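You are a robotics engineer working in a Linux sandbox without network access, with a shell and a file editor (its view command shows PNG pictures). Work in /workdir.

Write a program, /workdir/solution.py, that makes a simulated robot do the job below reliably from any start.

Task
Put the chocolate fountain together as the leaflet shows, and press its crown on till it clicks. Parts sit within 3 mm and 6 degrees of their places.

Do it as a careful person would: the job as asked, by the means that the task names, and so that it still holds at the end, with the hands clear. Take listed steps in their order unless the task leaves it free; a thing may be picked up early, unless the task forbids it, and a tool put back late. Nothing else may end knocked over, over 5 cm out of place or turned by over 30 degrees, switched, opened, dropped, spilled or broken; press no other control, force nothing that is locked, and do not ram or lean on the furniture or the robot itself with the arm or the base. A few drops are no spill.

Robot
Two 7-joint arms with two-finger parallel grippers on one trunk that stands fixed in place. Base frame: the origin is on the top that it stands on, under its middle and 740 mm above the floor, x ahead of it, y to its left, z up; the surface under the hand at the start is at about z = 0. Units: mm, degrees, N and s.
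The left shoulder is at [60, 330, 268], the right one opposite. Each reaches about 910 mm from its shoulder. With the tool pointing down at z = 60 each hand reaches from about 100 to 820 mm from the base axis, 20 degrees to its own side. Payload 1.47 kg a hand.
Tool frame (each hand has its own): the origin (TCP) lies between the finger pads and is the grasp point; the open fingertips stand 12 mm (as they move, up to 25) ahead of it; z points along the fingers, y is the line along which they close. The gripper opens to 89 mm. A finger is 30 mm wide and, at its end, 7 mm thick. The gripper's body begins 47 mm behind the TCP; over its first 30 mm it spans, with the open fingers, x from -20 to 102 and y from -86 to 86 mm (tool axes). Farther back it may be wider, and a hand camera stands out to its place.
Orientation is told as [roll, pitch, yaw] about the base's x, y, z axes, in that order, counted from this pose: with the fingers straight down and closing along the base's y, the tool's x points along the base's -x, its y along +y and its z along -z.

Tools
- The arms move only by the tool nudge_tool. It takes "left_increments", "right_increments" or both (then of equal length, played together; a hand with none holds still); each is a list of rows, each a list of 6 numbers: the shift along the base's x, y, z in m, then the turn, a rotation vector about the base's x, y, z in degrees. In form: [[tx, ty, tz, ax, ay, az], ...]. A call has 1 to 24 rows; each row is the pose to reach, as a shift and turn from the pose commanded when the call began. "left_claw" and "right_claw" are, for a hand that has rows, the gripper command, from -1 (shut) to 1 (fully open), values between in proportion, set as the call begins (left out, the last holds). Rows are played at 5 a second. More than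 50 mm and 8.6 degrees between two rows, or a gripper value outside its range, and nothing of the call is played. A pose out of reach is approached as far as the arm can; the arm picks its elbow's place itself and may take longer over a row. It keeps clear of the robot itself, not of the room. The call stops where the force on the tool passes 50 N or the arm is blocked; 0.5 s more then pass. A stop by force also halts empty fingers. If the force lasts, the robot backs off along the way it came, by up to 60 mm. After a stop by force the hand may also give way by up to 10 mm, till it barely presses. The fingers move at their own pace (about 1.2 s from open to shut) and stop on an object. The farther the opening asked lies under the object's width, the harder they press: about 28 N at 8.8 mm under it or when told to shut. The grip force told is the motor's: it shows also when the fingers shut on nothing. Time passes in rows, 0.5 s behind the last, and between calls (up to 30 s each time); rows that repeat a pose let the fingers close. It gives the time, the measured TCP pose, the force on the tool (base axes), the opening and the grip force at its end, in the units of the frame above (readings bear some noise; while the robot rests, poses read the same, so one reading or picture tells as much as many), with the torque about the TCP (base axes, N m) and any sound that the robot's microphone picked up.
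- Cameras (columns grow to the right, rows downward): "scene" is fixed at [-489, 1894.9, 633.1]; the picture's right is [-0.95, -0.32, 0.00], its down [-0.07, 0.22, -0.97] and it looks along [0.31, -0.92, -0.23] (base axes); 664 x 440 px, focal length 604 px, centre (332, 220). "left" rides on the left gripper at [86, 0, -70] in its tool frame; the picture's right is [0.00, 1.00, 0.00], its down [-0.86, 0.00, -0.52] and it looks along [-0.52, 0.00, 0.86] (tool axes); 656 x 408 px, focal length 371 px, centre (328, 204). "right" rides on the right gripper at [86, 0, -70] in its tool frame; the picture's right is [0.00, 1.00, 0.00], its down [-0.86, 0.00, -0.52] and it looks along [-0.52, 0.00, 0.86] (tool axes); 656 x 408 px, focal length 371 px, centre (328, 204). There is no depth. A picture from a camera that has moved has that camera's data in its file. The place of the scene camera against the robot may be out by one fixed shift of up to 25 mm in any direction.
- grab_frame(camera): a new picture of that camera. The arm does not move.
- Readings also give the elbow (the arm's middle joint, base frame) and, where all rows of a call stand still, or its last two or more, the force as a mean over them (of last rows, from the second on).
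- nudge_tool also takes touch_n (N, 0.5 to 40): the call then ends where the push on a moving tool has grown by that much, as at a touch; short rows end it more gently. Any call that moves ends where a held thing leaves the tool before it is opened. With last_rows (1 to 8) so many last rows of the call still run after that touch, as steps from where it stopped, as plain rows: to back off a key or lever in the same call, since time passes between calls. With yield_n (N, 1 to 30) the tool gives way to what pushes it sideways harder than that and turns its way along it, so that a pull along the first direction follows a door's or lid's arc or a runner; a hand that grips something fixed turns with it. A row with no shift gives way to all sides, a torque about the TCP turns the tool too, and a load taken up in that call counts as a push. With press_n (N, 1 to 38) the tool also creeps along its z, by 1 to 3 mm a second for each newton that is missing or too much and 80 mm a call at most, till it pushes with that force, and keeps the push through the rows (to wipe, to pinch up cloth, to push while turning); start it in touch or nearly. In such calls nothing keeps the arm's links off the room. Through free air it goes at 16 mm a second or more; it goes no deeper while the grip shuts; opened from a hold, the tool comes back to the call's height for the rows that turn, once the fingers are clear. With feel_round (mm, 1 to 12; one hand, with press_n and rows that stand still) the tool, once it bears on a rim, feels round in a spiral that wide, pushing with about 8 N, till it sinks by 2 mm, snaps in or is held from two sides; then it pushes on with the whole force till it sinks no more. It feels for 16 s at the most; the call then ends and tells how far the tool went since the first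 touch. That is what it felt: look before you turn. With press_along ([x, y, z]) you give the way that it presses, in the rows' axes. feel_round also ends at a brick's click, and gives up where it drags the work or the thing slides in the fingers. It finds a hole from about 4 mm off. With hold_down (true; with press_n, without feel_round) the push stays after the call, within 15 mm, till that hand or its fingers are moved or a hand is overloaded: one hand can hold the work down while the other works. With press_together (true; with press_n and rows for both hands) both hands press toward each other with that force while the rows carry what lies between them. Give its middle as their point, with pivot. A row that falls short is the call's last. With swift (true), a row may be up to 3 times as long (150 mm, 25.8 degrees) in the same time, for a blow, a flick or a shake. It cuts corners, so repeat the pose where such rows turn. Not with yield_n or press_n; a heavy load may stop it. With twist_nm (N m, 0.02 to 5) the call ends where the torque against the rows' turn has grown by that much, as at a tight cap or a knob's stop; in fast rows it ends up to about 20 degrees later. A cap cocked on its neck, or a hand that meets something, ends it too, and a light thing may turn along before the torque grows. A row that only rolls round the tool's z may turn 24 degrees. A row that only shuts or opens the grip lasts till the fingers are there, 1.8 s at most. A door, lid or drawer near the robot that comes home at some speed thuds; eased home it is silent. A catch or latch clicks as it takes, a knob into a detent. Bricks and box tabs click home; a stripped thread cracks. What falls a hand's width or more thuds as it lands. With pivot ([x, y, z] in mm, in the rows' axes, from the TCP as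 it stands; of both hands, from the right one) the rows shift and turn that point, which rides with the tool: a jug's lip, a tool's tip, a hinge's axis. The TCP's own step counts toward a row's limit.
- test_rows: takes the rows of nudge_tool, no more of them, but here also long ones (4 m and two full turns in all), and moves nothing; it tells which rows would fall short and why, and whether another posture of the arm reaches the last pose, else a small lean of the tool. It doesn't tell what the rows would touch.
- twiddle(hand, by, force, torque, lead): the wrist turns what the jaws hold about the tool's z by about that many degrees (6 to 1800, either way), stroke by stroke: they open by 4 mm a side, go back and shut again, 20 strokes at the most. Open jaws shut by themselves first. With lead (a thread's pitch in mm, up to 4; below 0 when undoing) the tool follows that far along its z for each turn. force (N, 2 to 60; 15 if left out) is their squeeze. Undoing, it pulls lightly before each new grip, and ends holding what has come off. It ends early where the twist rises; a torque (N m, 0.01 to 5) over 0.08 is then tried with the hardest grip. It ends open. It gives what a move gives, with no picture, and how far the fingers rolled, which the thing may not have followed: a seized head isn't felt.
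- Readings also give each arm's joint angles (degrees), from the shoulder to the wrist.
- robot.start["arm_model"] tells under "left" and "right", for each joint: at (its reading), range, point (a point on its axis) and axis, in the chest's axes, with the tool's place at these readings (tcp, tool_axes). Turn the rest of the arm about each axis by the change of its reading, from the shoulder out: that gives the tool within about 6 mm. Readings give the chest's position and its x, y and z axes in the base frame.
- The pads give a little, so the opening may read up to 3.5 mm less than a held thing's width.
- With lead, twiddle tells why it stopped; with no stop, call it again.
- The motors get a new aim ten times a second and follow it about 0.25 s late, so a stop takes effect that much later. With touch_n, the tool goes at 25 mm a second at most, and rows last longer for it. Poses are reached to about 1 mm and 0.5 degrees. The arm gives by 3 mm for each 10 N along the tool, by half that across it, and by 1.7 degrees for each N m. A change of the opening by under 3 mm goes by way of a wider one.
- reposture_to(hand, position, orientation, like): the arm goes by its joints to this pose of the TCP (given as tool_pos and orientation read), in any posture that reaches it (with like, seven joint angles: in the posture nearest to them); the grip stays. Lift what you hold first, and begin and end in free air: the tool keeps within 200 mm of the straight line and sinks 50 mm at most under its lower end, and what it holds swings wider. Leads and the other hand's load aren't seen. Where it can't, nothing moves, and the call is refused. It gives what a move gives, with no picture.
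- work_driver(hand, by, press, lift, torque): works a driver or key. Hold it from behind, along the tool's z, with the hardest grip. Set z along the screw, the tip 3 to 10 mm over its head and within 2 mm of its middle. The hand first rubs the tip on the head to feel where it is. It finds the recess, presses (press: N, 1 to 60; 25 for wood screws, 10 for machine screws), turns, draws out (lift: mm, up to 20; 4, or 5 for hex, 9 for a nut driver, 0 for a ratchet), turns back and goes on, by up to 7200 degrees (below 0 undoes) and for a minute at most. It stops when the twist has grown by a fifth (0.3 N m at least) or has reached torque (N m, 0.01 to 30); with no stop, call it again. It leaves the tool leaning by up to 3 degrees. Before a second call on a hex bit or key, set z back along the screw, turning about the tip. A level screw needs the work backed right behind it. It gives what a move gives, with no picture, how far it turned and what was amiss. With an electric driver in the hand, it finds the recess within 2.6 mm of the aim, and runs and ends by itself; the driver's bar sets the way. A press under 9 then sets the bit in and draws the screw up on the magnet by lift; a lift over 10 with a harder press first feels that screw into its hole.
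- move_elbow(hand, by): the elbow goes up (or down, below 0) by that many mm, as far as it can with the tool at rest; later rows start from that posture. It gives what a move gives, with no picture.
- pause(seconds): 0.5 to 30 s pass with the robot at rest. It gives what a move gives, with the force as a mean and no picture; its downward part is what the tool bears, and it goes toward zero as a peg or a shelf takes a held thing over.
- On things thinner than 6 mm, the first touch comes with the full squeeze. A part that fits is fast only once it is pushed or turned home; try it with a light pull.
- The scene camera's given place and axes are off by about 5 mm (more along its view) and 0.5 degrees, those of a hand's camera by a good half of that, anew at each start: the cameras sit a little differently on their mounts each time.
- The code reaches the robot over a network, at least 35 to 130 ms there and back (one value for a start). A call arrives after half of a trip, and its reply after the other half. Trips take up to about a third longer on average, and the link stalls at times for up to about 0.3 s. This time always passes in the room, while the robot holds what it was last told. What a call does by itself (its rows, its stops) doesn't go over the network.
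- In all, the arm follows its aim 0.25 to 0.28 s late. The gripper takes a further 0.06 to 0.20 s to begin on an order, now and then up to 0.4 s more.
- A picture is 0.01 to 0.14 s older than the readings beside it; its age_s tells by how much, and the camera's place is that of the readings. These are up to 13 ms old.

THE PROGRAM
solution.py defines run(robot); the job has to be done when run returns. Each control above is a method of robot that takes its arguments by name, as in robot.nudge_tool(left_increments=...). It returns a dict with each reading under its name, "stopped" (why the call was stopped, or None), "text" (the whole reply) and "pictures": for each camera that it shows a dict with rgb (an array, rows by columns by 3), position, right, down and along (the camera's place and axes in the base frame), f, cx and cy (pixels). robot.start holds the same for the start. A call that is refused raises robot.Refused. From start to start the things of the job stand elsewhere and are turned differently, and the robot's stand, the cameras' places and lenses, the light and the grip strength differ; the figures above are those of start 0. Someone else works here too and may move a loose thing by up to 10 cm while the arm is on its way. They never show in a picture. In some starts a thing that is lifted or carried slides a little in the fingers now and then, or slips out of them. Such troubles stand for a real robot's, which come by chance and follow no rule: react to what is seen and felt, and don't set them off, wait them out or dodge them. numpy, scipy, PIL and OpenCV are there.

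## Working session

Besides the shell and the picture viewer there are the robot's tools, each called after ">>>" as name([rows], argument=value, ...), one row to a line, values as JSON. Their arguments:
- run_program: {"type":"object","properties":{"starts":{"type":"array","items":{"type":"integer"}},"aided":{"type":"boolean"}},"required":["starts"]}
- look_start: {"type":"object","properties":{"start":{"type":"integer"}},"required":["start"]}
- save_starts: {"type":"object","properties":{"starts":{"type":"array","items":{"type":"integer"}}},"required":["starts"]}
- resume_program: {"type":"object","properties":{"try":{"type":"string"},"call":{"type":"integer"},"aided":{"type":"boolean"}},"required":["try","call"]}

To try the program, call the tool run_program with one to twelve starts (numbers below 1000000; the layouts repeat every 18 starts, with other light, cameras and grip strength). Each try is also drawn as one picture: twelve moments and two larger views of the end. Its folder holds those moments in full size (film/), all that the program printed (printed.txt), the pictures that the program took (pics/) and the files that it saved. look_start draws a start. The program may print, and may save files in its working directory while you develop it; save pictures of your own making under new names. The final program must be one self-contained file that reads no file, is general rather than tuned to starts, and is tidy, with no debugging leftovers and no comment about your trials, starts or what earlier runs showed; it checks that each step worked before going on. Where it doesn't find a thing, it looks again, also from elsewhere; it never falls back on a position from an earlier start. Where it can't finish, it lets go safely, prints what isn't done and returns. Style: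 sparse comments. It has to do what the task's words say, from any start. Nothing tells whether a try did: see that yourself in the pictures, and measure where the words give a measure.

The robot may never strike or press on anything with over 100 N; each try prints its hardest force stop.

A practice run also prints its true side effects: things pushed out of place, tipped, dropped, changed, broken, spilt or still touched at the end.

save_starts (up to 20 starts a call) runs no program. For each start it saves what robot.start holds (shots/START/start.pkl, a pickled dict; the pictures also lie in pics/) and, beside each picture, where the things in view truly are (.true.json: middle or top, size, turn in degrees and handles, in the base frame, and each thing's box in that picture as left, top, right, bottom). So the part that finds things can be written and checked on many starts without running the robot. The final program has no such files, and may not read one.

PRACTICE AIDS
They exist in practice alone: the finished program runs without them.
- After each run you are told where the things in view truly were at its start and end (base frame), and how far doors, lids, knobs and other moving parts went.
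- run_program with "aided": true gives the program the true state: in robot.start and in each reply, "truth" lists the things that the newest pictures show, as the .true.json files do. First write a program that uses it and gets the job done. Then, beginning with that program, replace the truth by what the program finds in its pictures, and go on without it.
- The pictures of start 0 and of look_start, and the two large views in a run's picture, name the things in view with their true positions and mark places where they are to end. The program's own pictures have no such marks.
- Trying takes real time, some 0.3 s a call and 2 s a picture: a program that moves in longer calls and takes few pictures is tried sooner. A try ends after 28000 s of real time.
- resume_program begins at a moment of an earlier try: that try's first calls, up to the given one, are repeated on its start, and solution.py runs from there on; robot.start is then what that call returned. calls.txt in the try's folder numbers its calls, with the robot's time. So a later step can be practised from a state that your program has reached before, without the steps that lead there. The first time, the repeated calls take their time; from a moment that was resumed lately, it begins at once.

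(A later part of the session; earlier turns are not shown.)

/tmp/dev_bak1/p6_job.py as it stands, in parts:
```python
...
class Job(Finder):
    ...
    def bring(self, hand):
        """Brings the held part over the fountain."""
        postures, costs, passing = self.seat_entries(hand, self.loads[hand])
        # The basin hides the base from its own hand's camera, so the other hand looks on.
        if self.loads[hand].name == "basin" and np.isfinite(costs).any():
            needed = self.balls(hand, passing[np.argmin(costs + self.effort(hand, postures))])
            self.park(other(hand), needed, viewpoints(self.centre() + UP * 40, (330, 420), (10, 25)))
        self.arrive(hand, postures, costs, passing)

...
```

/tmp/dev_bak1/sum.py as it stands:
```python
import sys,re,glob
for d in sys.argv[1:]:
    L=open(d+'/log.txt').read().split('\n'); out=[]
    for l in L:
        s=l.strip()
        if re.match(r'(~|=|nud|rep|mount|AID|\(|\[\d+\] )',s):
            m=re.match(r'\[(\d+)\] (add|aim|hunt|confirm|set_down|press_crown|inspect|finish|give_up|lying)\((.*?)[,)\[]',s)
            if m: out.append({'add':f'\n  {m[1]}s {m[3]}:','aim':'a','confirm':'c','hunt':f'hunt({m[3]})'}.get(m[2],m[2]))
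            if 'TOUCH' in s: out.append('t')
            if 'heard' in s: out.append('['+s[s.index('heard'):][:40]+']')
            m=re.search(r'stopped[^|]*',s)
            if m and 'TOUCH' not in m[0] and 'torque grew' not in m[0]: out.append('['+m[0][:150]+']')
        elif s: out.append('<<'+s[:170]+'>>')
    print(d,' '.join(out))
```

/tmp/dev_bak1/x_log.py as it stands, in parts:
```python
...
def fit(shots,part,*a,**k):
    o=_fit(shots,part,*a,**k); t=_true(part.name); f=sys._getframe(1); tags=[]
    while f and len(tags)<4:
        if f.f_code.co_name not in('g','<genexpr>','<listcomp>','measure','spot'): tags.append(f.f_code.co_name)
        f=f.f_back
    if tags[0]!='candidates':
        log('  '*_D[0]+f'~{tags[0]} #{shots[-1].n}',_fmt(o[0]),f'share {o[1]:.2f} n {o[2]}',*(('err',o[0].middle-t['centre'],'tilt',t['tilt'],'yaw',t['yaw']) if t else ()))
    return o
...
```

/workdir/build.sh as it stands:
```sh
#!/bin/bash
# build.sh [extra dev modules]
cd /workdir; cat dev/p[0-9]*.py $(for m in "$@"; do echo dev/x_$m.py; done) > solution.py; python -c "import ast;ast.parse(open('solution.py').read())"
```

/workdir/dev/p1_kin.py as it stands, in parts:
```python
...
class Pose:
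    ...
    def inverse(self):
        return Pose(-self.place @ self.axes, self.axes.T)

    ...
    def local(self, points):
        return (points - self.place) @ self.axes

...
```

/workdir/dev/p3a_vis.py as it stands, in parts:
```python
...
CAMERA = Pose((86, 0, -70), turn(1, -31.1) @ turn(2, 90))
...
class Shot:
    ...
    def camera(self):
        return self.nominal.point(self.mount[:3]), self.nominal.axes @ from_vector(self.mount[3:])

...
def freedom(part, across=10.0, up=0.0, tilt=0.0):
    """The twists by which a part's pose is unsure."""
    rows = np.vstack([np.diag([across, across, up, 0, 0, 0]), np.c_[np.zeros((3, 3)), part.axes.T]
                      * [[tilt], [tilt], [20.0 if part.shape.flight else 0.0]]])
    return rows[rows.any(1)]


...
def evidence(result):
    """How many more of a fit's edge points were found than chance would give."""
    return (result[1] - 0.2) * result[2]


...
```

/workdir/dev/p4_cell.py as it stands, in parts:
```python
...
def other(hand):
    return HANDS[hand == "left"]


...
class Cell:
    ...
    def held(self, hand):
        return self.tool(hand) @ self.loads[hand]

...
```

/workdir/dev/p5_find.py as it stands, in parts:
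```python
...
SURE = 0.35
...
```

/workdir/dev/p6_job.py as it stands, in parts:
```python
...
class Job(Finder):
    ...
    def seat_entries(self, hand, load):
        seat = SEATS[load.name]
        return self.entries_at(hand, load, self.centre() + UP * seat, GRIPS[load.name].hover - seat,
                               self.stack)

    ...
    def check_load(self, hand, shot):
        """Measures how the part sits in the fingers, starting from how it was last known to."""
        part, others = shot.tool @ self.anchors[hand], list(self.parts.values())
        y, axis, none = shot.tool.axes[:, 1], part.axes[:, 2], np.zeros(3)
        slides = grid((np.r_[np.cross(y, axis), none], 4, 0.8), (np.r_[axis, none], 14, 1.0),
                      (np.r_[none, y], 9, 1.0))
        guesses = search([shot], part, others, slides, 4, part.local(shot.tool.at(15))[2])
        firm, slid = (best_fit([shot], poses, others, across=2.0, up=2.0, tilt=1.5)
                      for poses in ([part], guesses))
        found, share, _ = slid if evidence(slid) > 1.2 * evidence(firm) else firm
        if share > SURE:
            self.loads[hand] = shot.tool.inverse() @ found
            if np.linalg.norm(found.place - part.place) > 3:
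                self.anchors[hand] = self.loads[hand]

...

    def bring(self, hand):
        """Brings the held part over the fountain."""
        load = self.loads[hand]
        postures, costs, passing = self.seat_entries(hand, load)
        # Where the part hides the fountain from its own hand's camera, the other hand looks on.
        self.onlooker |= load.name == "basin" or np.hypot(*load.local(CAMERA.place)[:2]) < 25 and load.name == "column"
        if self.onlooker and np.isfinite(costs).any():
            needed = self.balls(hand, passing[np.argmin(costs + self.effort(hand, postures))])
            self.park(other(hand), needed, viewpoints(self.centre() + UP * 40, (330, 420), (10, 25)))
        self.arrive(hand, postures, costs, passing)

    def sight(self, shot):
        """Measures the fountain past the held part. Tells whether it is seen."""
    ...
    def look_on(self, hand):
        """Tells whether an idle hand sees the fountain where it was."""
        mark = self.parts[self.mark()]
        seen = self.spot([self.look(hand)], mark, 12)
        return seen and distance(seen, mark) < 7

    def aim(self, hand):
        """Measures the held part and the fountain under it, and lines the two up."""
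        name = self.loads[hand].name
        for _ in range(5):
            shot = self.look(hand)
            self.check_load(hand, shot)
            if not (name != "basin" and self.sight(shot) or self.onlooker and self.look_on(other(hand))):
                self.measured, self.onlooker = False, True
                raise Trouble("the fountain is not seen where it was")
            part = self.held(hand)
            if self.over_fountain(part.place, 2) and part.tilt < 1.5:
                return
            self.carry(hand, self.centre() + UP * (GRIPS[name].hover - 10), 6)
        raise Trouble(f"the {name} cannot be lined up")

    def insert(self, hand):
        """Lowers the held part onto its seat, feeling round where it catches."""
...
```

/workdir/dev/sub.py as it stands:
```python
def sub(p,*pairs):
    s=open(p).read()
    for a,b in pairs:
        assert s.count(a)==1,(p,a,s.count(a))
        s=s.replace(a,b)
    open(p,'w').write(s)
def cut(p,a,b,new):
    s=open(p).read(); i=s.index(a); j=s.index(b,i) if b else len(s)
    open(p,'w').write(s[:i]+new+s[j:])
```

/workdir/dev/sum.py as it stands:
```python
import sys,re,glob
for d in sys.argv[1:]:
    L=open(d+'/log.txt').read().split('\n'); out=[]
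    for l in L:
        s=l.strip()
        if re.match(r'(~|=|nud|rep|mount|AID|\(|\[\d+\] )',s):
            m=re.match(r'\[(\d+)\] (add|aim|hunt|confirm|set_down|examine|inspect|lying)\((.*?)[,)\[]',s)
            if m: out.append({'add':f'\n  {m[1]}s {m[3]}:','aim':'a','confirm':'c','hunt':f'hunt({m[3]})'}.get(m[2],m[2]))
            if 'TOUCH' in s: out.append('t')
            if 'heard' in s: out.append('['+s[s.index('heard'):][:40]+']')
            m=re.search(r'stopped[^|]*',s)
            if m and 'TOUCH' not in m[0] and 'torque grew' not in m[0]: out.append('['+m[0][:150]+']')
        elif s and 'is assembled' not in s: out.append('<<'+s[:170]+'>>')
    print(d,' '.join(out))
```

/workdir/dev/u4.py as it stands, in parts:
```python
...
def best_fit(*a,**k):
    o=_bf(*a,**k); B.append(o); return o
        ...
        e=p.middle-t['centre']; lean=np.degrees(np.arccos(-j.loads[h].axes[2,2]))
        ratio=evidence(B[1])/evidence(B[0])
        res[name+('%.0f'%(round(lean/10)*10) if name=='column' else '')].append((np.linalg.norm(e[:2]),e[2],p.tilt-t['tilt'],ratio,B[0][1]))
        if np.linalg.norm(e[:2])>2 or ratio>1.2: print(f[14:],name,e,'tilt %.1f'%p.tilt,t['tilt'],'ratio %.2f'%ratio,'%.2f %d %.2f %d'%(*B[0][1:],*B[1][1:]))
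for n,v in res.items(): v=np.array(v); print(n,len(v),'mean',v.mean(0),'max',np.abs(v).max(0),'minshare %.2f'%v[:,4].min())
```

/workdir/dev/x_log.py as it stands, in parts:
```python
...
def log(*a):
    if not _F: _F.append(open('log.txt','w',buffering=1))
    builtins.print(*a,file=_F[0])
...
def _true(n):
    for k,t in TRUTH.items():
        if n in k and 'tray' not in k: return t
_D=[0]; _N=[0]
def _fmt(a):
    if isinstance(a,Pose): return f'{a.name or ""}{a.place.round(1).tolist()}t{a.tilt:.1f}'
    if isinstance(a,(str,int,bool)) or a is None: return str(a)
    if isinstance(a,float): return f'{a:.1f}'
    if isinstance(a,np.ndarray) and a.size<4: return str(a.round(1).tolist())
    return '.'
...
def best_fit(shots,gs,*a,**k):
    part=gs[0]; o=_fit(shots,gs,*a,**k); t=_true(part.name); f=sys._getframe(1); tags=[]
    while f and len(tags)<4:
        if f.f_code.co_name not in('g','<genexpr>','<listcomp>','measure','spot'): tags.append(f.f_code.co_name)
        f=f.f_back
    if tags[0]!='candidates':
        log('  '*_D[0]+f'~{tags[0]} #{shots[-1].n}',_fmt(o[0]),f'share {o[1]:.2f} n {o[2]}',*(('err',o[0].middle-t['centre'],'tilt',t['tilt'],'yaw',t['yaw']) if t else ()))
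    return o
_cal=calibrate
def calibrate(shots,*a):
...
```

```bash
cd /workdir && python - <<'E'
import sys; sys.path.insert(0,'dev')
from sub import *
cut('dev/p6_job.py','''        firm, slid = (best_fit''','        if share > SURE:','''        fits = [best_fit([shot], [guess], others, across=2.0, up=2.0, tilt=1.5)
                for guess in [part] + guesses]
        # The more a fit has the part turned in the fingers, the better it has to be.
        found, share, _ = max(fits, key=lambda f: evidence(f) / (1 + 0.06 * (part.inverse() @ f[0]).tilt))
''')
E
sed -i 's/ratio=evidence(B\[1\])\/evidence(B\[0\])/ratio=1/; s/if np.linalg.norm(e\[:2\])>2 or ratio>1.2/if np.linalg.norm(e[:2])>2 or abs(p.tilt-t["tilt"])>2/' dev/u4.py; python dev/u4.py | cut -c1-120; n=$(grep -n "set_down" runs/018_start0/log.txt | head -1 | cut -d: -f1); sed -n "$n,+50p" runs/018_start0/log.txt | cut -c1-170
```

```text
013_start4/026_aim.pkl auger [-2.12 -0.36  3.28] tilt 1.2 0 ratio 1.00 0.52 231 0.53 230
013_start4/075_take.pkl crown [ 0.12  0.33 -0.73] tilt 2.4 0 ratio 1.00 0.63 158 0.64 158
013_start4/076_aim.pkl crown [-0.18  0.19 -2.84] tilt 0.7 3 ratio 1.00 0.58 154 0.59 150
013_start5/025_take.pkl auger [-2.39  0.18  1.95] tilt 0.7 0 ratio 1.00 0.47 228 0.49 224
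013_start5/026_aim.pkl auger [-2.07 -1.58  1.16] tilt 0.4 0 ratio 1.00 0.57 226 0.54 225
015_start10/082_aim.pkl crown [-1.33  1.23 -1.02] tilt 1.0 4 ratio 1.00 0.55 132 0.62 130
015_start6/028_aim.pkl auger [-1.33 -1.67  1.39] tilt 1.8 1 ratio 1.00 0.62 214 0.64 214
015_start9/081_aim.pkl crown [ 0.66  0.22 -2.52] tilt 2.3 0 ratio 1.00 0.65 136 0.70 137
018_start0/057_take.pkl column [-7.86  2.51 -5.41] tilt 8.6 15 ratio 1.00 0.27 251 0.29 138
018_start0/058_aim.pkl column [-6.89 -6.95 -3.84] tilt 0.1 6 ratio 1.00 0.28 250 0.57 331
018_start0/060_aim.pkl column [-6.96 -6.04 -4.14] tilt 0.3 6 ratio 1.00 0.26 250 0.58 331
018_start0/093_take.pkl column [4.34 1.02 0.03] tilt 0.3 14 ratio 1.00 0.33 252 0.30 134
018_start0/094_aim.pkl column [2.93 4.21 0.43] tilt 0.5 14 ratio 1.00 0.31 248 0.25 186
018_start0/096_aim.pkl column [2.29 2.84 0.28] tilt 0.4 15 ratio 1.00 0.31 250 0.21 132
018_start1/072_aim.pkl crown [-0.97 -0.94 -1.47] tilt 1.4 5 ratio 1.00 0.42 141 0.57 141
018_start1/073_aim.pkl crown [-0.38 -0.71 -1.29] tilt 0.5 5 ratio 1.00 0.31 143 0.50 139
018_start2/025_take.pkl auger [2.02 0.11 0.94] tilt 0.4 0 ratio 1.00 0.53 228 0.54 228
018_start2/066_aim.pkl crown [-0.06  1.06 -2.02] tilt 4.8 2 ratio 1.00 0.46 142 0.54 143
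018_start3/027_aim.pkl auger [ 1.86 -0.76  1.65] tilt 0.8 0 ratio 1.00 0.55 229 0.52 228
basin 38 mean [ 0.45 -0.04  0.18  1.    0.63] max [0.99 1.17 0.71 1.   0.84] minshare 0.17
auger 38 mean [1.31 1.11 0.18 1.   0.54] max [2.61 3.7  1.22 1.   0.63] minshare 0.47
column30 26 mean [ 0.77 -0.06  0.18  1.    0.61] max [1.44 1.48 1.14 1.   0.73] minshare 0.44
large tier 36 mean [0.47 0.5  0.21 1.   0.66] max [1.5  1.16 0.84 1.   0.79] minshare 0.50
medium tier 31 mean [0.39 0.21 0.15 1.   0.71] max [1.04 1.   0.67 1.   0.8 ] minshare 0.64
small tier 33 mean [0.47 0.58 0.16 1.   0.7 ] max [0.97 1.41 0.51 1.   0.8 ] minshare 0.28
crown 34 mean [ 0.57 -0.19  0.08  1.    0.65] max [1.81 3.1  4.51 1.   0.88] minshare 0.31
column0 8 mean [ 0.44 -0.05  0.13  1.    0.66] max [0.76 0.58 0.46 1.   0.7 ] minshare 0.59
column60 11 mean [ 2.8  -1.86 -1.54  1.    0.57] max [9.79 5.41 6.39 1.   0.79] minshare 0.26
column50 4 mean [  3.65  -0.23 -10.47   1.     0.41] max [ 5.13  1.67 14.56  1.    0.68] minshare 0.31
[593] set_down(left)
  rep l [244.6, 123.2, 323.0] [10.3, 36.4, 15.4] F [-0.5, -0.4, -0.9] gap 33.3 [97, -28, -54, 119, 6, 104, -116] foot [264.1 146.1 185.6]   
  rep l [175.3, 301.2, 219.5] [0.4, 49.6, -14.5] F [0.1, -0.2, -1.4] gap 33.3 [79, -47, -57, 146, -14, 112, -145] foot [167.3 303.4  79.1]   
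  ~check_load #49 column[167.9, 304.3, 79.3]t0.5 share 0.69 n 139 err [-6.3  1.7 -1.7] tilt 5 yaw -125.0
  nud l [175.4, 301.7, 170.0] [-0.3, 49.4, -15.2] F [0.0, -0.6, -1.1] gap 33.3  foot [168.2 303.6  29.7]   
  nud l [176.4, 301.1, 148.4] [-0.3, 49.3, -15.1] F [0.2, -0.5, 0.7] gap 33.3  foot [169.4 302.9   8.1]  stopped in row 10 (left hand): TOUCH 
  [602] release(left)
    nud l [176.4, 301.1, 148.3] [-0.7, 49.7, -15.5] F [0.1, 0.6, 0.1] gap 60.1     
    nud l [176.7, 300.9, 213.2] [-0.7, 49.7, -15.5] F [0.4, 0.2, -0.2] gap 60.1     
[606] add(column)
  [606] take(column)
    [606] reach_for(column)
      rep l [176.9, 300.7, 226.3] [-0.1, 54.8, -14.9] F [-0.1, -0.6, 1.2] gap 60.1 [84, -45, -62, 143, -12, 114, -145]    
      nud l [176.9, 300.6, 226.2] [-0.1, 54.8, -15.0] F [0.2, 0.3, 0.3] gap 60.1     
    [610] watch(left,column)
      ~watch #50 column[144.2, 297.6, -0.2]t0.4 share 0.46 n 265 err [-20.3   0.3  -4.2] tilt 15 yaw -121.0
      ~watch #51 column[144.3, 297.6, -0.2]t0.4 share 0.46 n 265 err [-20.3   0.3  -4.2] tilt 15 yaw -121.0
>> Trying again: the column has moved.
[614] back_off(left)
[614] back_off(right)
[614] add(column)
  [614] take(column)
    [614] reach_for(column)
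      rep l [151.8, 295.9, 218.2] [0.0, 54.7, -15.0] F [-0.1, -0.1, 0.6] gap 60.1 [81, -47, -59, 148, -11, 113, -143]    
      nud l [152.1, 295.9, 218.4] [-0.1, 54.8, -15.0] F [-0.3, -0.1, 0.0] gap 60.1     
    [618] watch(left,column)
      ~watch #52 column[149.9, 298.2, -0.6]t1.1 share 0.45 n 152 err [-16.4   0.6  -4.7] tilt 15 yaw -121.0
      ~watch #53 column[148.2, 296.8, -0.6]t0.4 share 0.43 n 152 err [-17.3  -0.1  -4.6] tilt 15 yaw -121.0
    nud l [155.5, 294.3, 178.0] [0.0, 55.2, -14.9] F [0.5, 0.4, 0.2] gap 60.1     
    [621] watch(left,column)
      ~watch #54 column[145.7, 299.0, -1.9]t0.8 share 0.47 n 201 err [-18.9   1.   -5.9] tilt 15 yaw -121.0
      ~watch #55 column[145.5, 297.7, -2.0]t0.5 share 0.44 n 200 err [-19.    0.4  -6. ] tilt 15 yaw -121.0
    ~take #55 column[145.6, 298.4, -2.3]t0.7 share 0.43 n 351 err [-18.8   0.7  -6.3] tilt 15 yaw -121.0
    nud l [153.8, 296.3, 136.1] [0.1, 55.2, -14.9] F [0.1, -0.3, 0.8] gap 60.1     
    ~take #56 column[149.3, 296.6, 4.6]t0.1 share 0.41 n 195 err [-15.8  -0.3   0.6] tilt 15 yaw -121.0
    nud l [153.9, 296.2, 136.1] [0.0, 55.1, -15.0] F [-1.0, -0.1, 0.5] gap 33.3     
    ~check_load #57 column[147.5, 299.2, -1.9]t0.6 share 0.29 n 223 err [-17.    5.7  -5.9] tilt 15 yaw -120.0
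    ~check_load #57 column[166.7, 292.7, -0.6]t8.6 share 0.62 n 332 err [-7.9  2.5 -5.4] tilt 15 yaw -120.0
    nud l [153.1, 296.3, 216.3] [0.0, 55.1, -14.9] F [-0.2, 0.6, -0.9] gap 33.3  foot [165.9 292.8  79.6]   
  [632] bring(left)
    [632] park(right,.,.)
      rep r [393.8, -282.2, 246.7] [0.2, -25.0, 120.1] F [0.3, -0.3, -0.3] gap 89.0 [52, -26, -50, 131, 3, 77, 66]    
    rep l [192.2, -18.6, 398.5] [-8.8, 54.9, 15.8] F [-0.3, 0.1, -1.7] gap 33.3 [111, -32, -57, 119, 29, 85, -104] foot [208.9 -24.7 262.3]   
    rep l [279.1, -68.8, 392.5] [0.0, 63.7, 45.0] F [-0.5, -0.8, -1.1] gap 33.3 [124, -36, -72, 117, 32, 68, -93] foot [274.  -74.  255.4]   
  [636] insert(left)
    [636] aim(left)
      ~check_load #58 column[274.2, -73.9, 255.5]t0.1 share 0.60 n 326 err [-6.9 -6.9 -3.5] tilt 6 yaw -60.0
      ~sight #58 basin[273.8, -73.6, 56.0]t0.0 share 0.00 n 0 err [-1.2 -0.6 -0.5] tilt 0 yaw 60.0
      ~look_on #59 basin[276.2, -75.2, 56.0]t0.0 share 0.70 n 158 err [ 1.2 -2.2 -0.5] tilt 0 yaw 60.0
    nud l [278.6, -69.0, 354.5] [0.0, 63.7, 45.1] F [0.2, -0.5, 0.0] gap 33.3  foot [273.7 -74.1 217.5]  stopped in row 12 (left hand): TOUCH 
    nud l [278.6, -68.9, 357.3] [0.0, 63.6, 45.1] F [1.0, 0.1, -2.0] gap 33.3  foot [273.9 -73.8 220.3]   
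```

```bash
cd /workdir && python - <<'E'
import sys; sys.path.insert(0,'dev')
from sub import *
sub('dev/p6_job.py',('''        load = self.loads[hand]
        postures, costs, passing = self.seat_entries(hand, load)
        # Where the part hides the fountain from its own hand's camera, the other hand looks on.
        self.onlooker |= load.name == "basin" or np.hypot(*load.local(CAMERA.place)[:2]) < 25 and load.name == "column"
''','''        postures, costs, passing = self.seat_entries(hand, self.loads[hand])
        self.onlooker |= self.blind(hand)
'''),
('''    def bring(self, hand):
        """Brings the held part over the fountain."""''','''    def blind(self, hand):
        """Whether the held part hides the fountain from its own hand's camera."""
        load = self.loads[hand]
        aside = np.hypot(*load.local(CAMERA.place)[:2])
        return load.name == "basin" or load.name == "column" and aside < 25

    def bring(self, hand):
        """Brings the held part over the fountain, with the other hand looking on if need be."""'''),
('''            if not (name != "basin" and self.sight(shot) or self.onlooker and self.look_on(other(hand))):
''','''            there = not self.blind(hand) and self.sight(shot)
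            if not (there or self.onlooker and self.look_on(other(hand))):
'''))
sub('dev/x_log.py',("    if tags[0]!='candidates':","    if tags[0] not in('candidates','check_load','on_fountain'):"),
("_cal=calibrate","""_cl=Job.check_load
def check_load(self,hand,shot):
    _cl(self,hand,shot); p=self.held(hand); t=_true(p.name); _,sh,n=fit([shot],p,list(self.parts.values()),freedom(p,across=.1),(2,))
    log('  '*_D[0]+f'~load #{shot.n}',_fmt(p),f'share {sh:.2f} n {n}',*(('err',p.middle-t['centre'],'tilt',t['tilt'],'yaw',t['yaw']) if t else ()))
Job.check_load=check_load
_cal=calibrate"""))
E
./build.sh log
```

```text
(no output)
```

>>> run_program(starts=[0,12,16,17,105,111,115,118], aided=true)

```text
start 0: the program ran to its end; ended at 364 s after 217 calls; force stops 0; side effects: none; picture: runs/019_start0/film.png
truly, at the start (base frame, mm): fountain base middle [275.0, -73.0, 45.0], turned -136.0 degrees; fountain basin middle [385.0, 190.0, 23.0], turned 90.0 degrees; auger middle [253.0, 110.0, 81.0], turned 90.0 degrees; fountain column middle [168.0, 302.0, 73.0], turned -125.0 degrees; large tier middle [403.0, -320.0, 23.0], turned 90.0 degrees; medium tier middle [277.0, -417.0, 23.0], turned 90.0 degrees; small tier middle [76.0, -130.0, 19.0], turned 7.0 degrees; fountain crown middle [248.0, -533.0, 14.0], turned 54.0 degrees; fountain leaflet middle [610.0, -97.0, 133.0], turned -88.0 degrees; orange t-shirt middle [618.0, -503.0, 36.0]; tier tray middle [345.0, -365.0, 6.0], turned -90.0 degrees; basin tray middle [345.0, 185.0, 12.0], turned -90.0 degrees; green t-shirt middle [612.0, 317.0, 32.0]
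truly, at the end (base frame, mm): fountain base middle [275.0, -73.0, 45.0], turned -136.0 degrees; fountain basin middle [276.0, -73.0, 75.0], turned 60.0 degrees; auger middle [276.0, -73.0, 147.0], turned 45.0 degrees; fountain column middle [277.0, -73.0, 133.0], turned -65.0 degrees; large tier middle [277.0, -74.0, 109.0], turned 90.0 degrees; medium tier middle [277.0, -73.0, 141.0], turned 165.0 degrees; small tier middle [277.0, -73.0, 171.0], turned 37.0 degrees; fountain crown middle [277.0, -73.0, 210.0], turned 100.0 degrees; basin tray middle [345.0, 185.0, 12.0], turned -90.0 degrees; fountain leaflet middle [610.0, -97.0, 133.0], turned -88.0 degrees; green t-shirt middle [612.0, 317.0, 32.0]; tier tray middle [345.0, -365.0, 6.0], turned -90.0 degrees
The fountain is assembled and its crown has clicked.

start 12: the program ran to its end; ended at 376 s after 181 calls; force stops 0; side effects: none; picture: runs/019_start12/film.png
truly, at the start (base frame, mm): fountain base middle [178.0, 132.0, 45.0], turned 70.0 degrees; fountain basin middle [317.0, 360.0, 23.0], turned -89.0 degrees; auger middle [196.0, 298.0, 81.0], turned 93.0 degrees; fountain column middle [173.0, 394.0, 77.0], turned -59.0 degrees; large tier middle [353.0, -120.0, 23.0], turned 90.0 degrees; medium tier middle [227.0, -217.0, 23.0], turned 90.0 degrees; small tier middle [215.0, -95.0, 23.0], turned 90.0 degrees; fountain crown middle [333.0, 97.0, 14.0], turned 2.0 degrees; fountain leaflet middle [561.0, 103.0, 133.0], turned -92.0 degrees; tier tray middle [295.0, -165.0, 6.0], turned -90.0 degrees; green t-shirt middle [562.0, 517.0, 32.0]; basin tray middle [285.0, 377.0, 12.0], turned -87.0 degrees; orange t-shirt middle [568.0, -303.0, 36.0]
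truly, at the end (base frame, mm): fountain base middle [178.0, 132.0, 45.0], turned 70.0 degrees; fountain basin middle [178.0, 132.0, 75.0], turned 166.0 degrees; auger middle [178.0, 132.0, 147.0], turned 159.0 degrees; fountain column middle [183.0, 395.0, 80.0], turned -66.0 degrees; large tier middle [353.0, -120.0, 23.0], turned 90.0 degrees; medium tier middle [227.0, -217.0, 23.0], turned 90.0 degrees; small tier middle [215.0, -95.0, 23.0], turned 90.0 degrees; fountain crown middle [333.0, 97.0, 14.0], turned 2.0 degrees; tier tray middle [295.0, -165.0, 6.0], turned -90.0 degrees; fountain leaflet middle [561.0, 103.0, 133.0], turned -92.0 degrees
truly, parts that move: second window sash turns from 0 (shut) to 80 (open) degrees: 0 at the start, 0 to 0 on the way, 0 at the end
Trying again: the column slipped out of the fingers.
Trying again: the column is not where it was.
Trying again: the column is not where it was.
Not done, since the column is nowhere to be seen. Not fitted: column, large tier, medium tier, small tier, crown.

start 16: the program ran to its end; ended at 367 s after 229 calls; force stops 0; side effects: none; picture: runs/019_start16/film.png
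truly, at the start (base frame, mm): fountain base middle [265.0, 37.0, 45.0], turned 98.0 degrees; fountain basin middle [355.0, 289.0, 23.0], turned 95.0 degrees; auger middle [231.0, 197.0, 81.0], turned 95.0 degrees; fountain column middle [402.0, -15.0, 73.0], turned 71.0 degrees; large tier middle [403.0, -220.0, 23.0], turned 90.0 degrees; medium tier middle [277.0, -317.0, 23.0], turned 90.0 degrees; small tier middle [265.0, -195.0, 23.0], turned 90.0 degrees; fountain crown middle [427.0, -425.0, 14.0], turned 177.0 degrees; tier tray middle [345.0, -265.0, 6.0], turned -90.0 degrees; fountain leaflet middle [595.0, 10.0, 133.0], turned -90.0 degrees; orange t-shirt middle [618.0, -403.0, 36.0]; basin tray middle [316.0, 280.0, 12.0], turned -85.0 degrees
truly, at the end (base frame, mm): fountain base middle [265.0, 37.0, 45.0], turned 98.0 degrees; fountain basin middle [266.0, 37.0, 75.0], turned 68.0 degrees; auger middle [266.0, 37.0, 147.0], turned 8.0 degrees; fountain column middle [266.0, 37.0, 133.0], turned 62.0 degrees; large tier middle [267.0, 37.0, 109.0], turned 121.0 degrees; medium tier middle [267.0, 36.0, 141.0], turned -179.0 degrees; small tier middle [267.0, 37.0, 171.0], turned 151.0 degrees; fountain crown middle [266.0, 37.0, 210.0], turned -168.0 degrees; basin tray middle [316.0, 280.0, 12.0], turned -85.0 degrees; green t-shirt middle [611.0, 417.0, 32.0]; tier tray middle [345.0, -265.0, 6.0], turned -90.0 degrees
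Trying again: the basin slipped out of the fingers.
The fountain is assembled and its crown has clicked.

start 17: the program ran to its end; ended at 375 s after 228 calls; force stops 0; side effects: none; picture: runs/019_start17/film.png
truly, at the start (base frame, mm): fountain base middle [334.0, -55.0, 45.0], turned 51.0 degrees; fountain basin middle [380.0, 219.0, 23.0], turned 90.0 degrees; auger middle [249.0, 138.0, 81.0], turned 90.0 degrees; fountain column middle [290.0, 393.0, 73.0], turned 94.0 degrees; large tier middle [403.0, -270.0, 23.0], turned 90.0 degrees; medium tier middle [277.0, -367.0, 23.0], turned 90.0 degrees; small tier middle [265.0, -245.0, 23.0], turned 90.0 degrees; fountain crown middle [339.0, -472.0, 14.0], turned 86.0 degrees; orange t-shirt middle [618.0, -453.0, 36.0]; fountain leaflet middle [613.0, -53.0, 133.0], turned -91.0 degrees; tier tray middle [345.0, -315.0, 6.0], turned -90.0 degrees; basin tray middle [340.0, 214.0, 12.0], turned -90.0 degrees
truly, at the end (base frame, mm): fountain base middle [334.0, -55.0, 45.0], turned 51.0 degrees; fountain basin middle [334.0, -55.0, 75.0], turned 75.0 degrees; auger middle [334.0, -55.0, 147.0], turned 51.0 degrees; fountain column middle [334.0, -55.0, 133.0], turned 94.0 degrees; large tier middle [334.0, -55.0, 109.0], turned 135.0 degrees; medium tier middle [334.0, -55.0, 141.0], turned 169.0 degrees; small tier middle [335.0, -55.0, 171.0], turned 165.0 degrees; fountain crown middle [334.0, -55.0, 210.0], turned 131.0 degrees; green t-shirt middle [611.0, 367.0, 32.0]; basin tray middle [340.0, 214.0, 12.0], turned -90.0 degrees; tier tray middle [345.0, -315.0, 6.0], turned -90.0 degrees; fountain leaflet middle [613.0, -53.0, 133.0], turned -91.0 degrees
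Trying again: the fingers missed the medium tier.
Trying again: the medium tier has moved.
The fountain is assembled and its crown has clicked.

start 105: the program ran to its end; ended at 366 s after 205 calls; force stops 0; side effects: none; picture: runs/019_start105/film.png
truly, at the start (base frame, mm): fountain base middle [403.0, 120.0, 45.0], turned 173.0 degrees; fountain basin middle [350.0, 402.0, 23.0], turned 87.0 degrees; auger middle [214.0, 329.0, 81.0], turned 87.0 degrees; fountain column middle [200.0, 404.0, 77.0], turned 173.0 degrees; large tier middle [403.0, -120.0, 23.0], turned 90.0 degrees; small tier middle [128.0, 37.0, 19.0], turned 95.0 degrees; fountain crown middle [95.0, -165.0, 14.0], turned -119.0 degrees; fountain leaflet middle [615.0, 101.0, 133.0], turned -90.0 degrees; basin tray middle [310.0, 399.0, 12.0], turned -93.0 degrees; green t-shirt middle [611.0, 517.0, 32.0]; tier tray middle [345.0, -165.0, 6.0], turned -90.0 degrees; orange t-shirt middle [618.0, -303.0, 36.0]
truly, at the end (base frame, mm): fountain base middle [403.0, 120.0, 45.0], turned 173.0 degrees; fountain basin middle [404.0, 121.0, 75.0], turned 87.0 degrees; auger middle [404.0, 121.0, 147.0], turned 86.0 degrees; fountain column middle [404.0, 121.0, 133.0], turned -157.0 degrees; large tier middle [404.0, 121.0, 109.0], turned 135.0 degrees; medium tier middle [404.0, 120.0, 141.0], turned 179.0 degrees; small tier middle [403.0, 120.0, 171.0], turned 20.0 degrees; fountain crown middle [404.0, 121.0, 210.0], turned -75.0 degrees; fountain leaflet middle [615.0, 101.0, 133.0], turned -90.0 degrees
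The fountain is assembled and its crown has clicked.

start 111: the program ran to its end; ended at 478 s after 328 calls; force stops 0; side effects: none; picture: runs/019_start111/film.png
truly, at the start (base frame, mm): fountain base middle [340.0, 16.0, 45.0], turned 21.0 degrees; fountain basin middle [375.0, 272.0, 23.0], turned -85.0 degrees; auger middle [253.0, 210.0, 81.0], turned 90.0 degrees; fountain column middle [127.0, 458.0, 73.0], turned 141.0 degrees; large tier middle [403.0, -220.0, 23.0], turned 90.0 degrees; medium tier middle [277.0, -317.0, 23.0], turned 90.0 degrees; small tier middle [265.0, -195.0, 23.0], turned 90.0 degrees; fountain crown middle [336.0, -461.0, 14.0], turned -164.0 degrees; basin tray middle [345.0, 285.0, 12.0], turned -90.0 degrees; fountain leaflet middle [603.0, -55.0, 133.0], turned -89.0 degrees; tier tray middle [345.0, -265.0, 6.0], turned -90.0 degrees
truly, at the end (base frame, mm): fountain base middle [340.0, 16.0, 45.0], turned 21.0 degrees; fountain basin middle [340.0, 17.0, 75.0], turned 125.0 degrees; auger middle [340.0, 16.0, 147.0], turned 22.0 degrees; fountain column middle [340.0, 16.0, 133.0], turned -10.0 degrees; large tier middle [341.0, 16.0, 109.0], turned 119.0 degrees; medium tier middle [340.0, 16.0, 141.0], turned 180.0 degrees; small tier middle [340.0, 17.0, 171.0], turned 150.0 degrees; fountain crown middle [340.0, 16.0, 210.0], turned -89.0 degrees; tier tray middle [345.0, -265.0, 6.0], turned -90.0 degrees; fountain leaflet middle [603.0, -55.0, 133.0], turned -89.0 degrees
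Trying again: the small tier cannot be lined up.
Trying again: the small tier cannot be lined up.
The fountain is assembled and its crown has clicked.

start 115: the program ran to its end; ended at 792 s after 535 calls; force stops 0; side effects: none; picture: runs/019_start115/film.png
truly, at the start (base frame, mm): fountain base middle [145.0, -170.0, 45.0], turned 58.0 degrees; fountain basin middle [356.0, 92.0, 23.0], turned 87.0 degrees; auger middle [220.0, 18.0, 81.0], turned 87.0 degrees; fountain column middle [219.0, 117.0, 77.0], turned -79.0 degrees; large tier middle [379.0, -169.0, 19.0], turned 48.0 degrees; medium tier middle [275.0, -509.0, 23.0], turned 90.0 degrees; small tier middle [262.0, -387.0, 23.0], turned 90.0 degrees; fountain crown middle [385.0, -558.0, 18.0], turned 33.0 degrees; fountain leaflet middle [600.0, -150.0, 133.0], turned -91.0 degrees; basin tray middle [315.0, 89.0, 12.0], turned -93.0 degrees; tier tray middle [343.0, -457.0, 6.0], turned -90.0 degrees; green t-shirt middle [611.0, 217.0, 32.0]; orange t-shirt middle [618.0, -603.0, 36.0]
truly, at the end (base frame, mm): fountain base middle [145.0, -170.0, 45.0], turned 58.0 degrees; fountain basin middle [144.0, -171.0, 75.0], turned 57.0 degrees; auger middle [144.0, -171.0, 147.0], turned 58.0 degrees; fountain column middle [144.0, -170.0, 133.0], turned -27.0 degrees; large tier middle [144.0, -170.0, 109.0], turned 161.0 degrees; medium tier middle [145.0, -170.0, 141.0], turned 169.0 degrees; small tier middle [144.0, -170.0, 171.0], turned -172.0 degrees; fountain crown middle [429.0, -465.0, 18.0], turned -89.0 degrees; basin tray middle [315.0, 89.0, 12.0], turned -93.0 degrees; fountain leaflet middle [610.0, -151.0, 133.0], turned -89.0 degrees
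Trying again: the fountain is not seen where it was.
Trying again: the large tier does not go on.
Trying again: the crown slipped out of the fingers.
Trying again: the crown slipped out of the fingers.
Trying again: the crown slipped out of the fingers.
Trying again: the crown is not where it was.
Not done, since the crown is nowhere to be seen. Not fitted: crown.

start 118: the program ran to its end; ended at 149 s after 35 calls; force stops 0; side effects: none; picture: runs/019_start118/film.png
truly, at the start (base frame, mm): fountain base middle [258.0, 42.0, 45.0], turned -79.0 degrees; fountain basin middle [356.0, 349.0, 23.0], turned 88.0 degrees; auger middle [221.0, 275.0, 81.0], turned 88.0 degrees; fountain column middle [265.0, 172.0, 73.0], turned -89.0 degrees; large tier middle [366.0, -166.0, 23.0], turned 90.0 degrees; medium tier middle [224.0, -265.0, 23.0], turned 66.0 degrees; small tier middle [218.0, -128.0, 23.0], turned -166.0 degrees; fountain crown middle [475.0, -414.0, 14.0], turned 44.0 degrees; fountain leaflet middle [597.0, 38.0, 133.0], turned -86.0 degrees; tier tray middle [307.0, -211.0, 6.0], turned -90.0 degrees; basin tray middle [316.0, 346.0, 12.0], turned -92.0 degrees; green t-shirt middle [612.0, 467.0, 32.0]
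truly, at the end (base frame, mm): fountain base middle [258.0, 42.0, 45.0], turned -79.0 degrees; fountain basin middle [356.0, 349.0, 23.0], turned 88.0 degrees; auger middle [221.0, 275.0, 81.0], turned 88.0 degrees; fountain column middle [265.0, 172.0, 73.0], turned -89.0 degrees; large tier middle [366.0, -166.0, 23.0], turned 90.0 degrees; medium tier middle [224.0, -265.0, 23.0], turned 66.0 degrees; small tier middle [218.0, -128.0, 23.0], turned -166.0 degrees; fountain crown middle [475.0, -414.0, 14.0], turned 44.0 degrees; tier tray middle [307.0, -211.0, 6.0], turned -90.0 degrees
Not done, since the auger is nowhere to be seen. Not fitted: basin, auger, column, large tier, medium tier, small tier, crown.
```

```bash
cd /workdir && python dev/sum.py runs/019_start{12,16,17,111,115,118} | tr '\n' ' ' | sed 's/runs/\nruns/g; s/  */ /g' | cut -c1-1300; echo; n=$(grep -n "slipped" runs/019_start12/log.txt | head -1 | cut -d: -f1); sed -n "$((n-5)),+45p" runs/019_start12/log.txt | cut -c1-190
```

```text
runs/019_start12 hunt(column) c hunt(auger) c hunt(crown) 45s basin: inspect a t 99s auger: a t t t t a t t 173s column: [stopped in row 8 (left hand): the held thing left the tool] <<>> Trying again: the column slipped out of the fingers.>> 193s column: hunt(column) c c c c <<>> Trying again: the column is not where it was.>> 273s column: hunt(column) c <<>> Trying again: the column is not where it was.>> 294s column: hunt(column) c c <<>> Not done, since the column is nowhere to be seen. Not fitted: column, large tier, medium tier, small tier, crown.>> <<cpu 150>> 
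runs/019_start16 hunt(column) c hunt(auger) c hunt(crown) c 47s basin: inspect [stopped in row 8 (left hand): the held thing left the tool] <<>> Trying again: the basin slipped out of the fingers.>> 79s basin: hunt(basin) a t t t 125s auger: a t 166s column: a t 209s large tier: a t 251s medium tier: a t 290s small tier: a t t 328s crown: a t [heard: snap] <<cpu 59>> 
runs/019_start17 hunt(column) c hunt(auger) c hunt(crown) c 48s basin: inspect a t 98s auger: a t t 143s column: a t 185s large tier: a t 228s medium tier: <<>> Trying again: the fingers missed the medium tier.>> 255s medium tier: <<>> Trying again: the medium tier has moved.>> 264s medium tier: a t 304s small tier: a t 339s crown: a t [heard: snap] <<cpu 59>> 
runs/019_start111 hunt(column) c hunt(auger) c hunt(crown) 39s basin: inspect <<REFUSED it found no way there; nothing moved>> a t 98s auger: a t t 142s column: a t 188s large tier: a t 233s medium tier: a t 269s small tier: a t t t t t t a t t t t t t a <<>> Trying again: the small tier cannot be lined up.>> 361s small tier: a t t t t t t a t t t t t t a <<>> Trying again: the small tier cannot be lined up.>> 425s small tier: a t 442s crown: a t [heard: snap] <<cpu 67>> 
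runs/019_start115 hunt(column) c hunt(auger) c hunt(crown) c 50s basin: inspect a t t t t 106s auger: a t t 148s column: a t 189s large tier: a t t t t t t t t t t t t t t t t t t t t t t t t a <<>> Trying again: the fountain is not seen where it was.>> 277s large tier: inspect a t t t t t t t a t t t t t t t a t t t t t t t t t t t t t t <<>> Trying again: the large tier does not go on.>> 400s large tier: a t t t t t t t t t t t t t t t t t t t t t t a t t t t t t t t t t t t t t t t t t t t t t t t a t 532s medium tier: a t t t 578s small tier: a t 616s crown: [stopped in row 8 (right hand): the held thing left the tool] <<>> Trying again: the crown slipped out of the fingers.>> 638s crown: hunt(crown) c [stopped in row 8 (right hand): the held thing left the tool] <<>> Trying again: the crown slipped out of the fingers.>> 664s crown: hunt(crown) c [stopped (right hand): the held thing left the tool] <<>> Trying again: the crown slipped out of the fingers.>> 692s crown: hunt(crown) c c <<>> Trying again: the crown is not where it was.>> 717s crown: hunt(crown) c c c c <<>> Not done, since the crown is nowhere to be seen. Not fitted: crown.>> <<cpu 110>> 
runs/019_start118 hunt(base) hunt(column) c hunt(auger) c c <<>> Not done, since the auger is nowhere to be seen. Not fitted: basin, auger, column, large tier, medium tier, small tier, crown.>> <<cpu 122>> 

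    nud l [175.9, 402.3, 139.9] [-0.1, 55.1, 59.9] F [0.3, -0.8, -0.7] gap 59.8     
    ~take #34 column[173.0, 394.4, 3.5]t0.1 share 0.75 n 262 err [ 0.2  0.3 -0.5] tilt 0 yaw -59.0
    nud l [176.2, 402.3, 140.0] [-0.3, 55.0, 59.8] F [0.8, -0.9, 0.5] gap 33.6     
    ~load #35 column[172.7, 394.6, 3.0]t0.4 share 0.69 n 254 err [ 0.2 -0.3 -1. ] tilt 0 yaw -59.0
    nud l [177.1, 403.2, 218.4] [-0.2, 55.0, 59.9] F [0.0, 0.2, -0.3] gap 0.0    stopped in row 8 (left hand): the held thing left the tool 
>> Trying again: the column slipped out of the fingers.
[193] back_off(left)
[193] back_off(right)
[193] add(column)
  [193] hunt(column)
    [193] park(right,.)
      rep r [360.5, -200.6, 420.6] [-0.2, 14.6, 134.9] F [-0.5, 0.4, 0.0] gap 35.8 [7, -32, 18, 116, -4, 90, 67]    
    rep l [94.0, 531.8, 343.0] [0.4, 49.9, 120.3] F [-0.5, -0.5, 0.4] gap 0.0 [-24, -42, -58, 122, 5, 115, -122]    
    [198] candidates(.,column,0.6)
      = column[54.3, 557.5, 1.0]t0.5 true [183.0, 395.0, 80.0]
    [198] confirm(column[54.3, 557.5, 1.0]t0.5)
      rep l [-82.3, 557.0, 244.7] [0.4, 60.0, -179.6] F [0.0, -0.9, 1.6] gap 0.0 [-58, -22, -85, 127, 18, 100, -137]    
      [202] candidates(.,column)
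        = column[194.1, 388.4, 4.2]t0.9 column[229.8, 370.1, 1.2]t1.0 column[355.7, 306.9, 3.1]t0.3 column[310.2, 331.6, -0.0]t0.1 true [183.0, 395.0, 80.0]
      ~confirm #37 column[55.2, 558.3, 2.0]t0.1 share 0.04 n 218 err [-127.9  163.4   -5. ] tilt 9 yaw -66.0
      ~confirm #37 column[194.1, 388.4, 4.0]t0.8 share 0.32 n 167 err [11.8 -5.8 -3. ] tilt 9 yaw -66.0
      ~confirm #37 column[232.8, 368.9, 2.0]t1.0 share 0.30 n 136 err [ 50.5 -25.1  -5. ] tilt 9 yaw -66.0
      = None
    rep l [105.0, 514.6, 286.8] [0.0, 50.1, 119.5] F [-0.5, -0.1, 0.3] gap 0.0 [-38, -34, -52, 133, 7, 108, -135]    
    [205] candidates(.,column,0.6)
      = column[67.3, 538.5, 1.0]t0.3 true [183.0, 395.0, 80.0]
    rep l [268.9, 418.8, 286.1] [0.4, 50.1, 60.2] F [0.4, 0.9, -1.0] gap 0.0 [36, -32, -65, 125, 4, 109, -136]    
    [211] candidates(.,column,0.6)
      = column[189.8, 395.3, 4.4]t1.3 true [183.0, 395.0, 80.0]
    [211] confirm(column[189.8, 395.3, 4.4]t1.3)
      rep l [190.8, 532.2, 247.8] [-0.4, 60.1, 89.8] F [0.3, -0.4, -0.4] gap 0.0 [26, -38, -88, 122, 1, 110, -134]    
      [215] candidates(.,column)
        = column[169.6, 526.6, 3.9]t0.7 column[180.0, 372.7, 1.0]t0.4 column[169.2, 500.3, 1.0]t0.1 column[180.3, 444.7, 3.2]t0.0 true [183.0, 395.0, 80.0]
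      ~confirm #40 column[191.8, 393.9, 3.9]t0.1 share 0.26 n 217 err [ 8.9 -1.  -3.1] tilt 9 yaw -66.0
      ~confirm #40 column[170.8, 518.4, 0.0]t0.4 share 0.44 n 49 err [-11.7 123.7  -7. ] tilt 9 yaw -66.0
      ~confirm #40 column[180.0, 372.4, -0.1]t0.7 share 0.29 n 219 err [ -3.7 -22.   -7.1] tilt 9 yaw -66.0
      = None
    rep r [240.9, -147.8, 343.6] [0.0, 49.7, 74.9] F [-0.6, 0.4, -0.7] gap 35.8 [-34, -39, 72, 110, -1, 119, 127]    
    [219] candidates(.,column,0.6)
      = column[189.8, 395.3, 4.4]t1.3 true [183.0, 395.0, 80.0]
    rep r [391.9, -62.4, 366.8] [0.1, 12.1, 134.9] F [0.0, 0.0, 0.5] gap 35.8 [-13, -17, 50, 106, 1, 83, 80]    
    [224] candidates(.,column,0.6)
      = column[189.8, 395.3, 4.4]t1.3 true [183.0, 395.0, 80.0]
    rep r [248.6, -364.3, 342.9] [0.0, 50.1, 59.8] F [0.1, 0.0, -0.5] gap 35.8 [-29, -44, 41, 135, -17, 106, 116]    
    [230] candidates(.,column,0.6)
      = column[189.8, 395.3, 4.4]t1.3 true [183.0, 395.0, 80.0]
```

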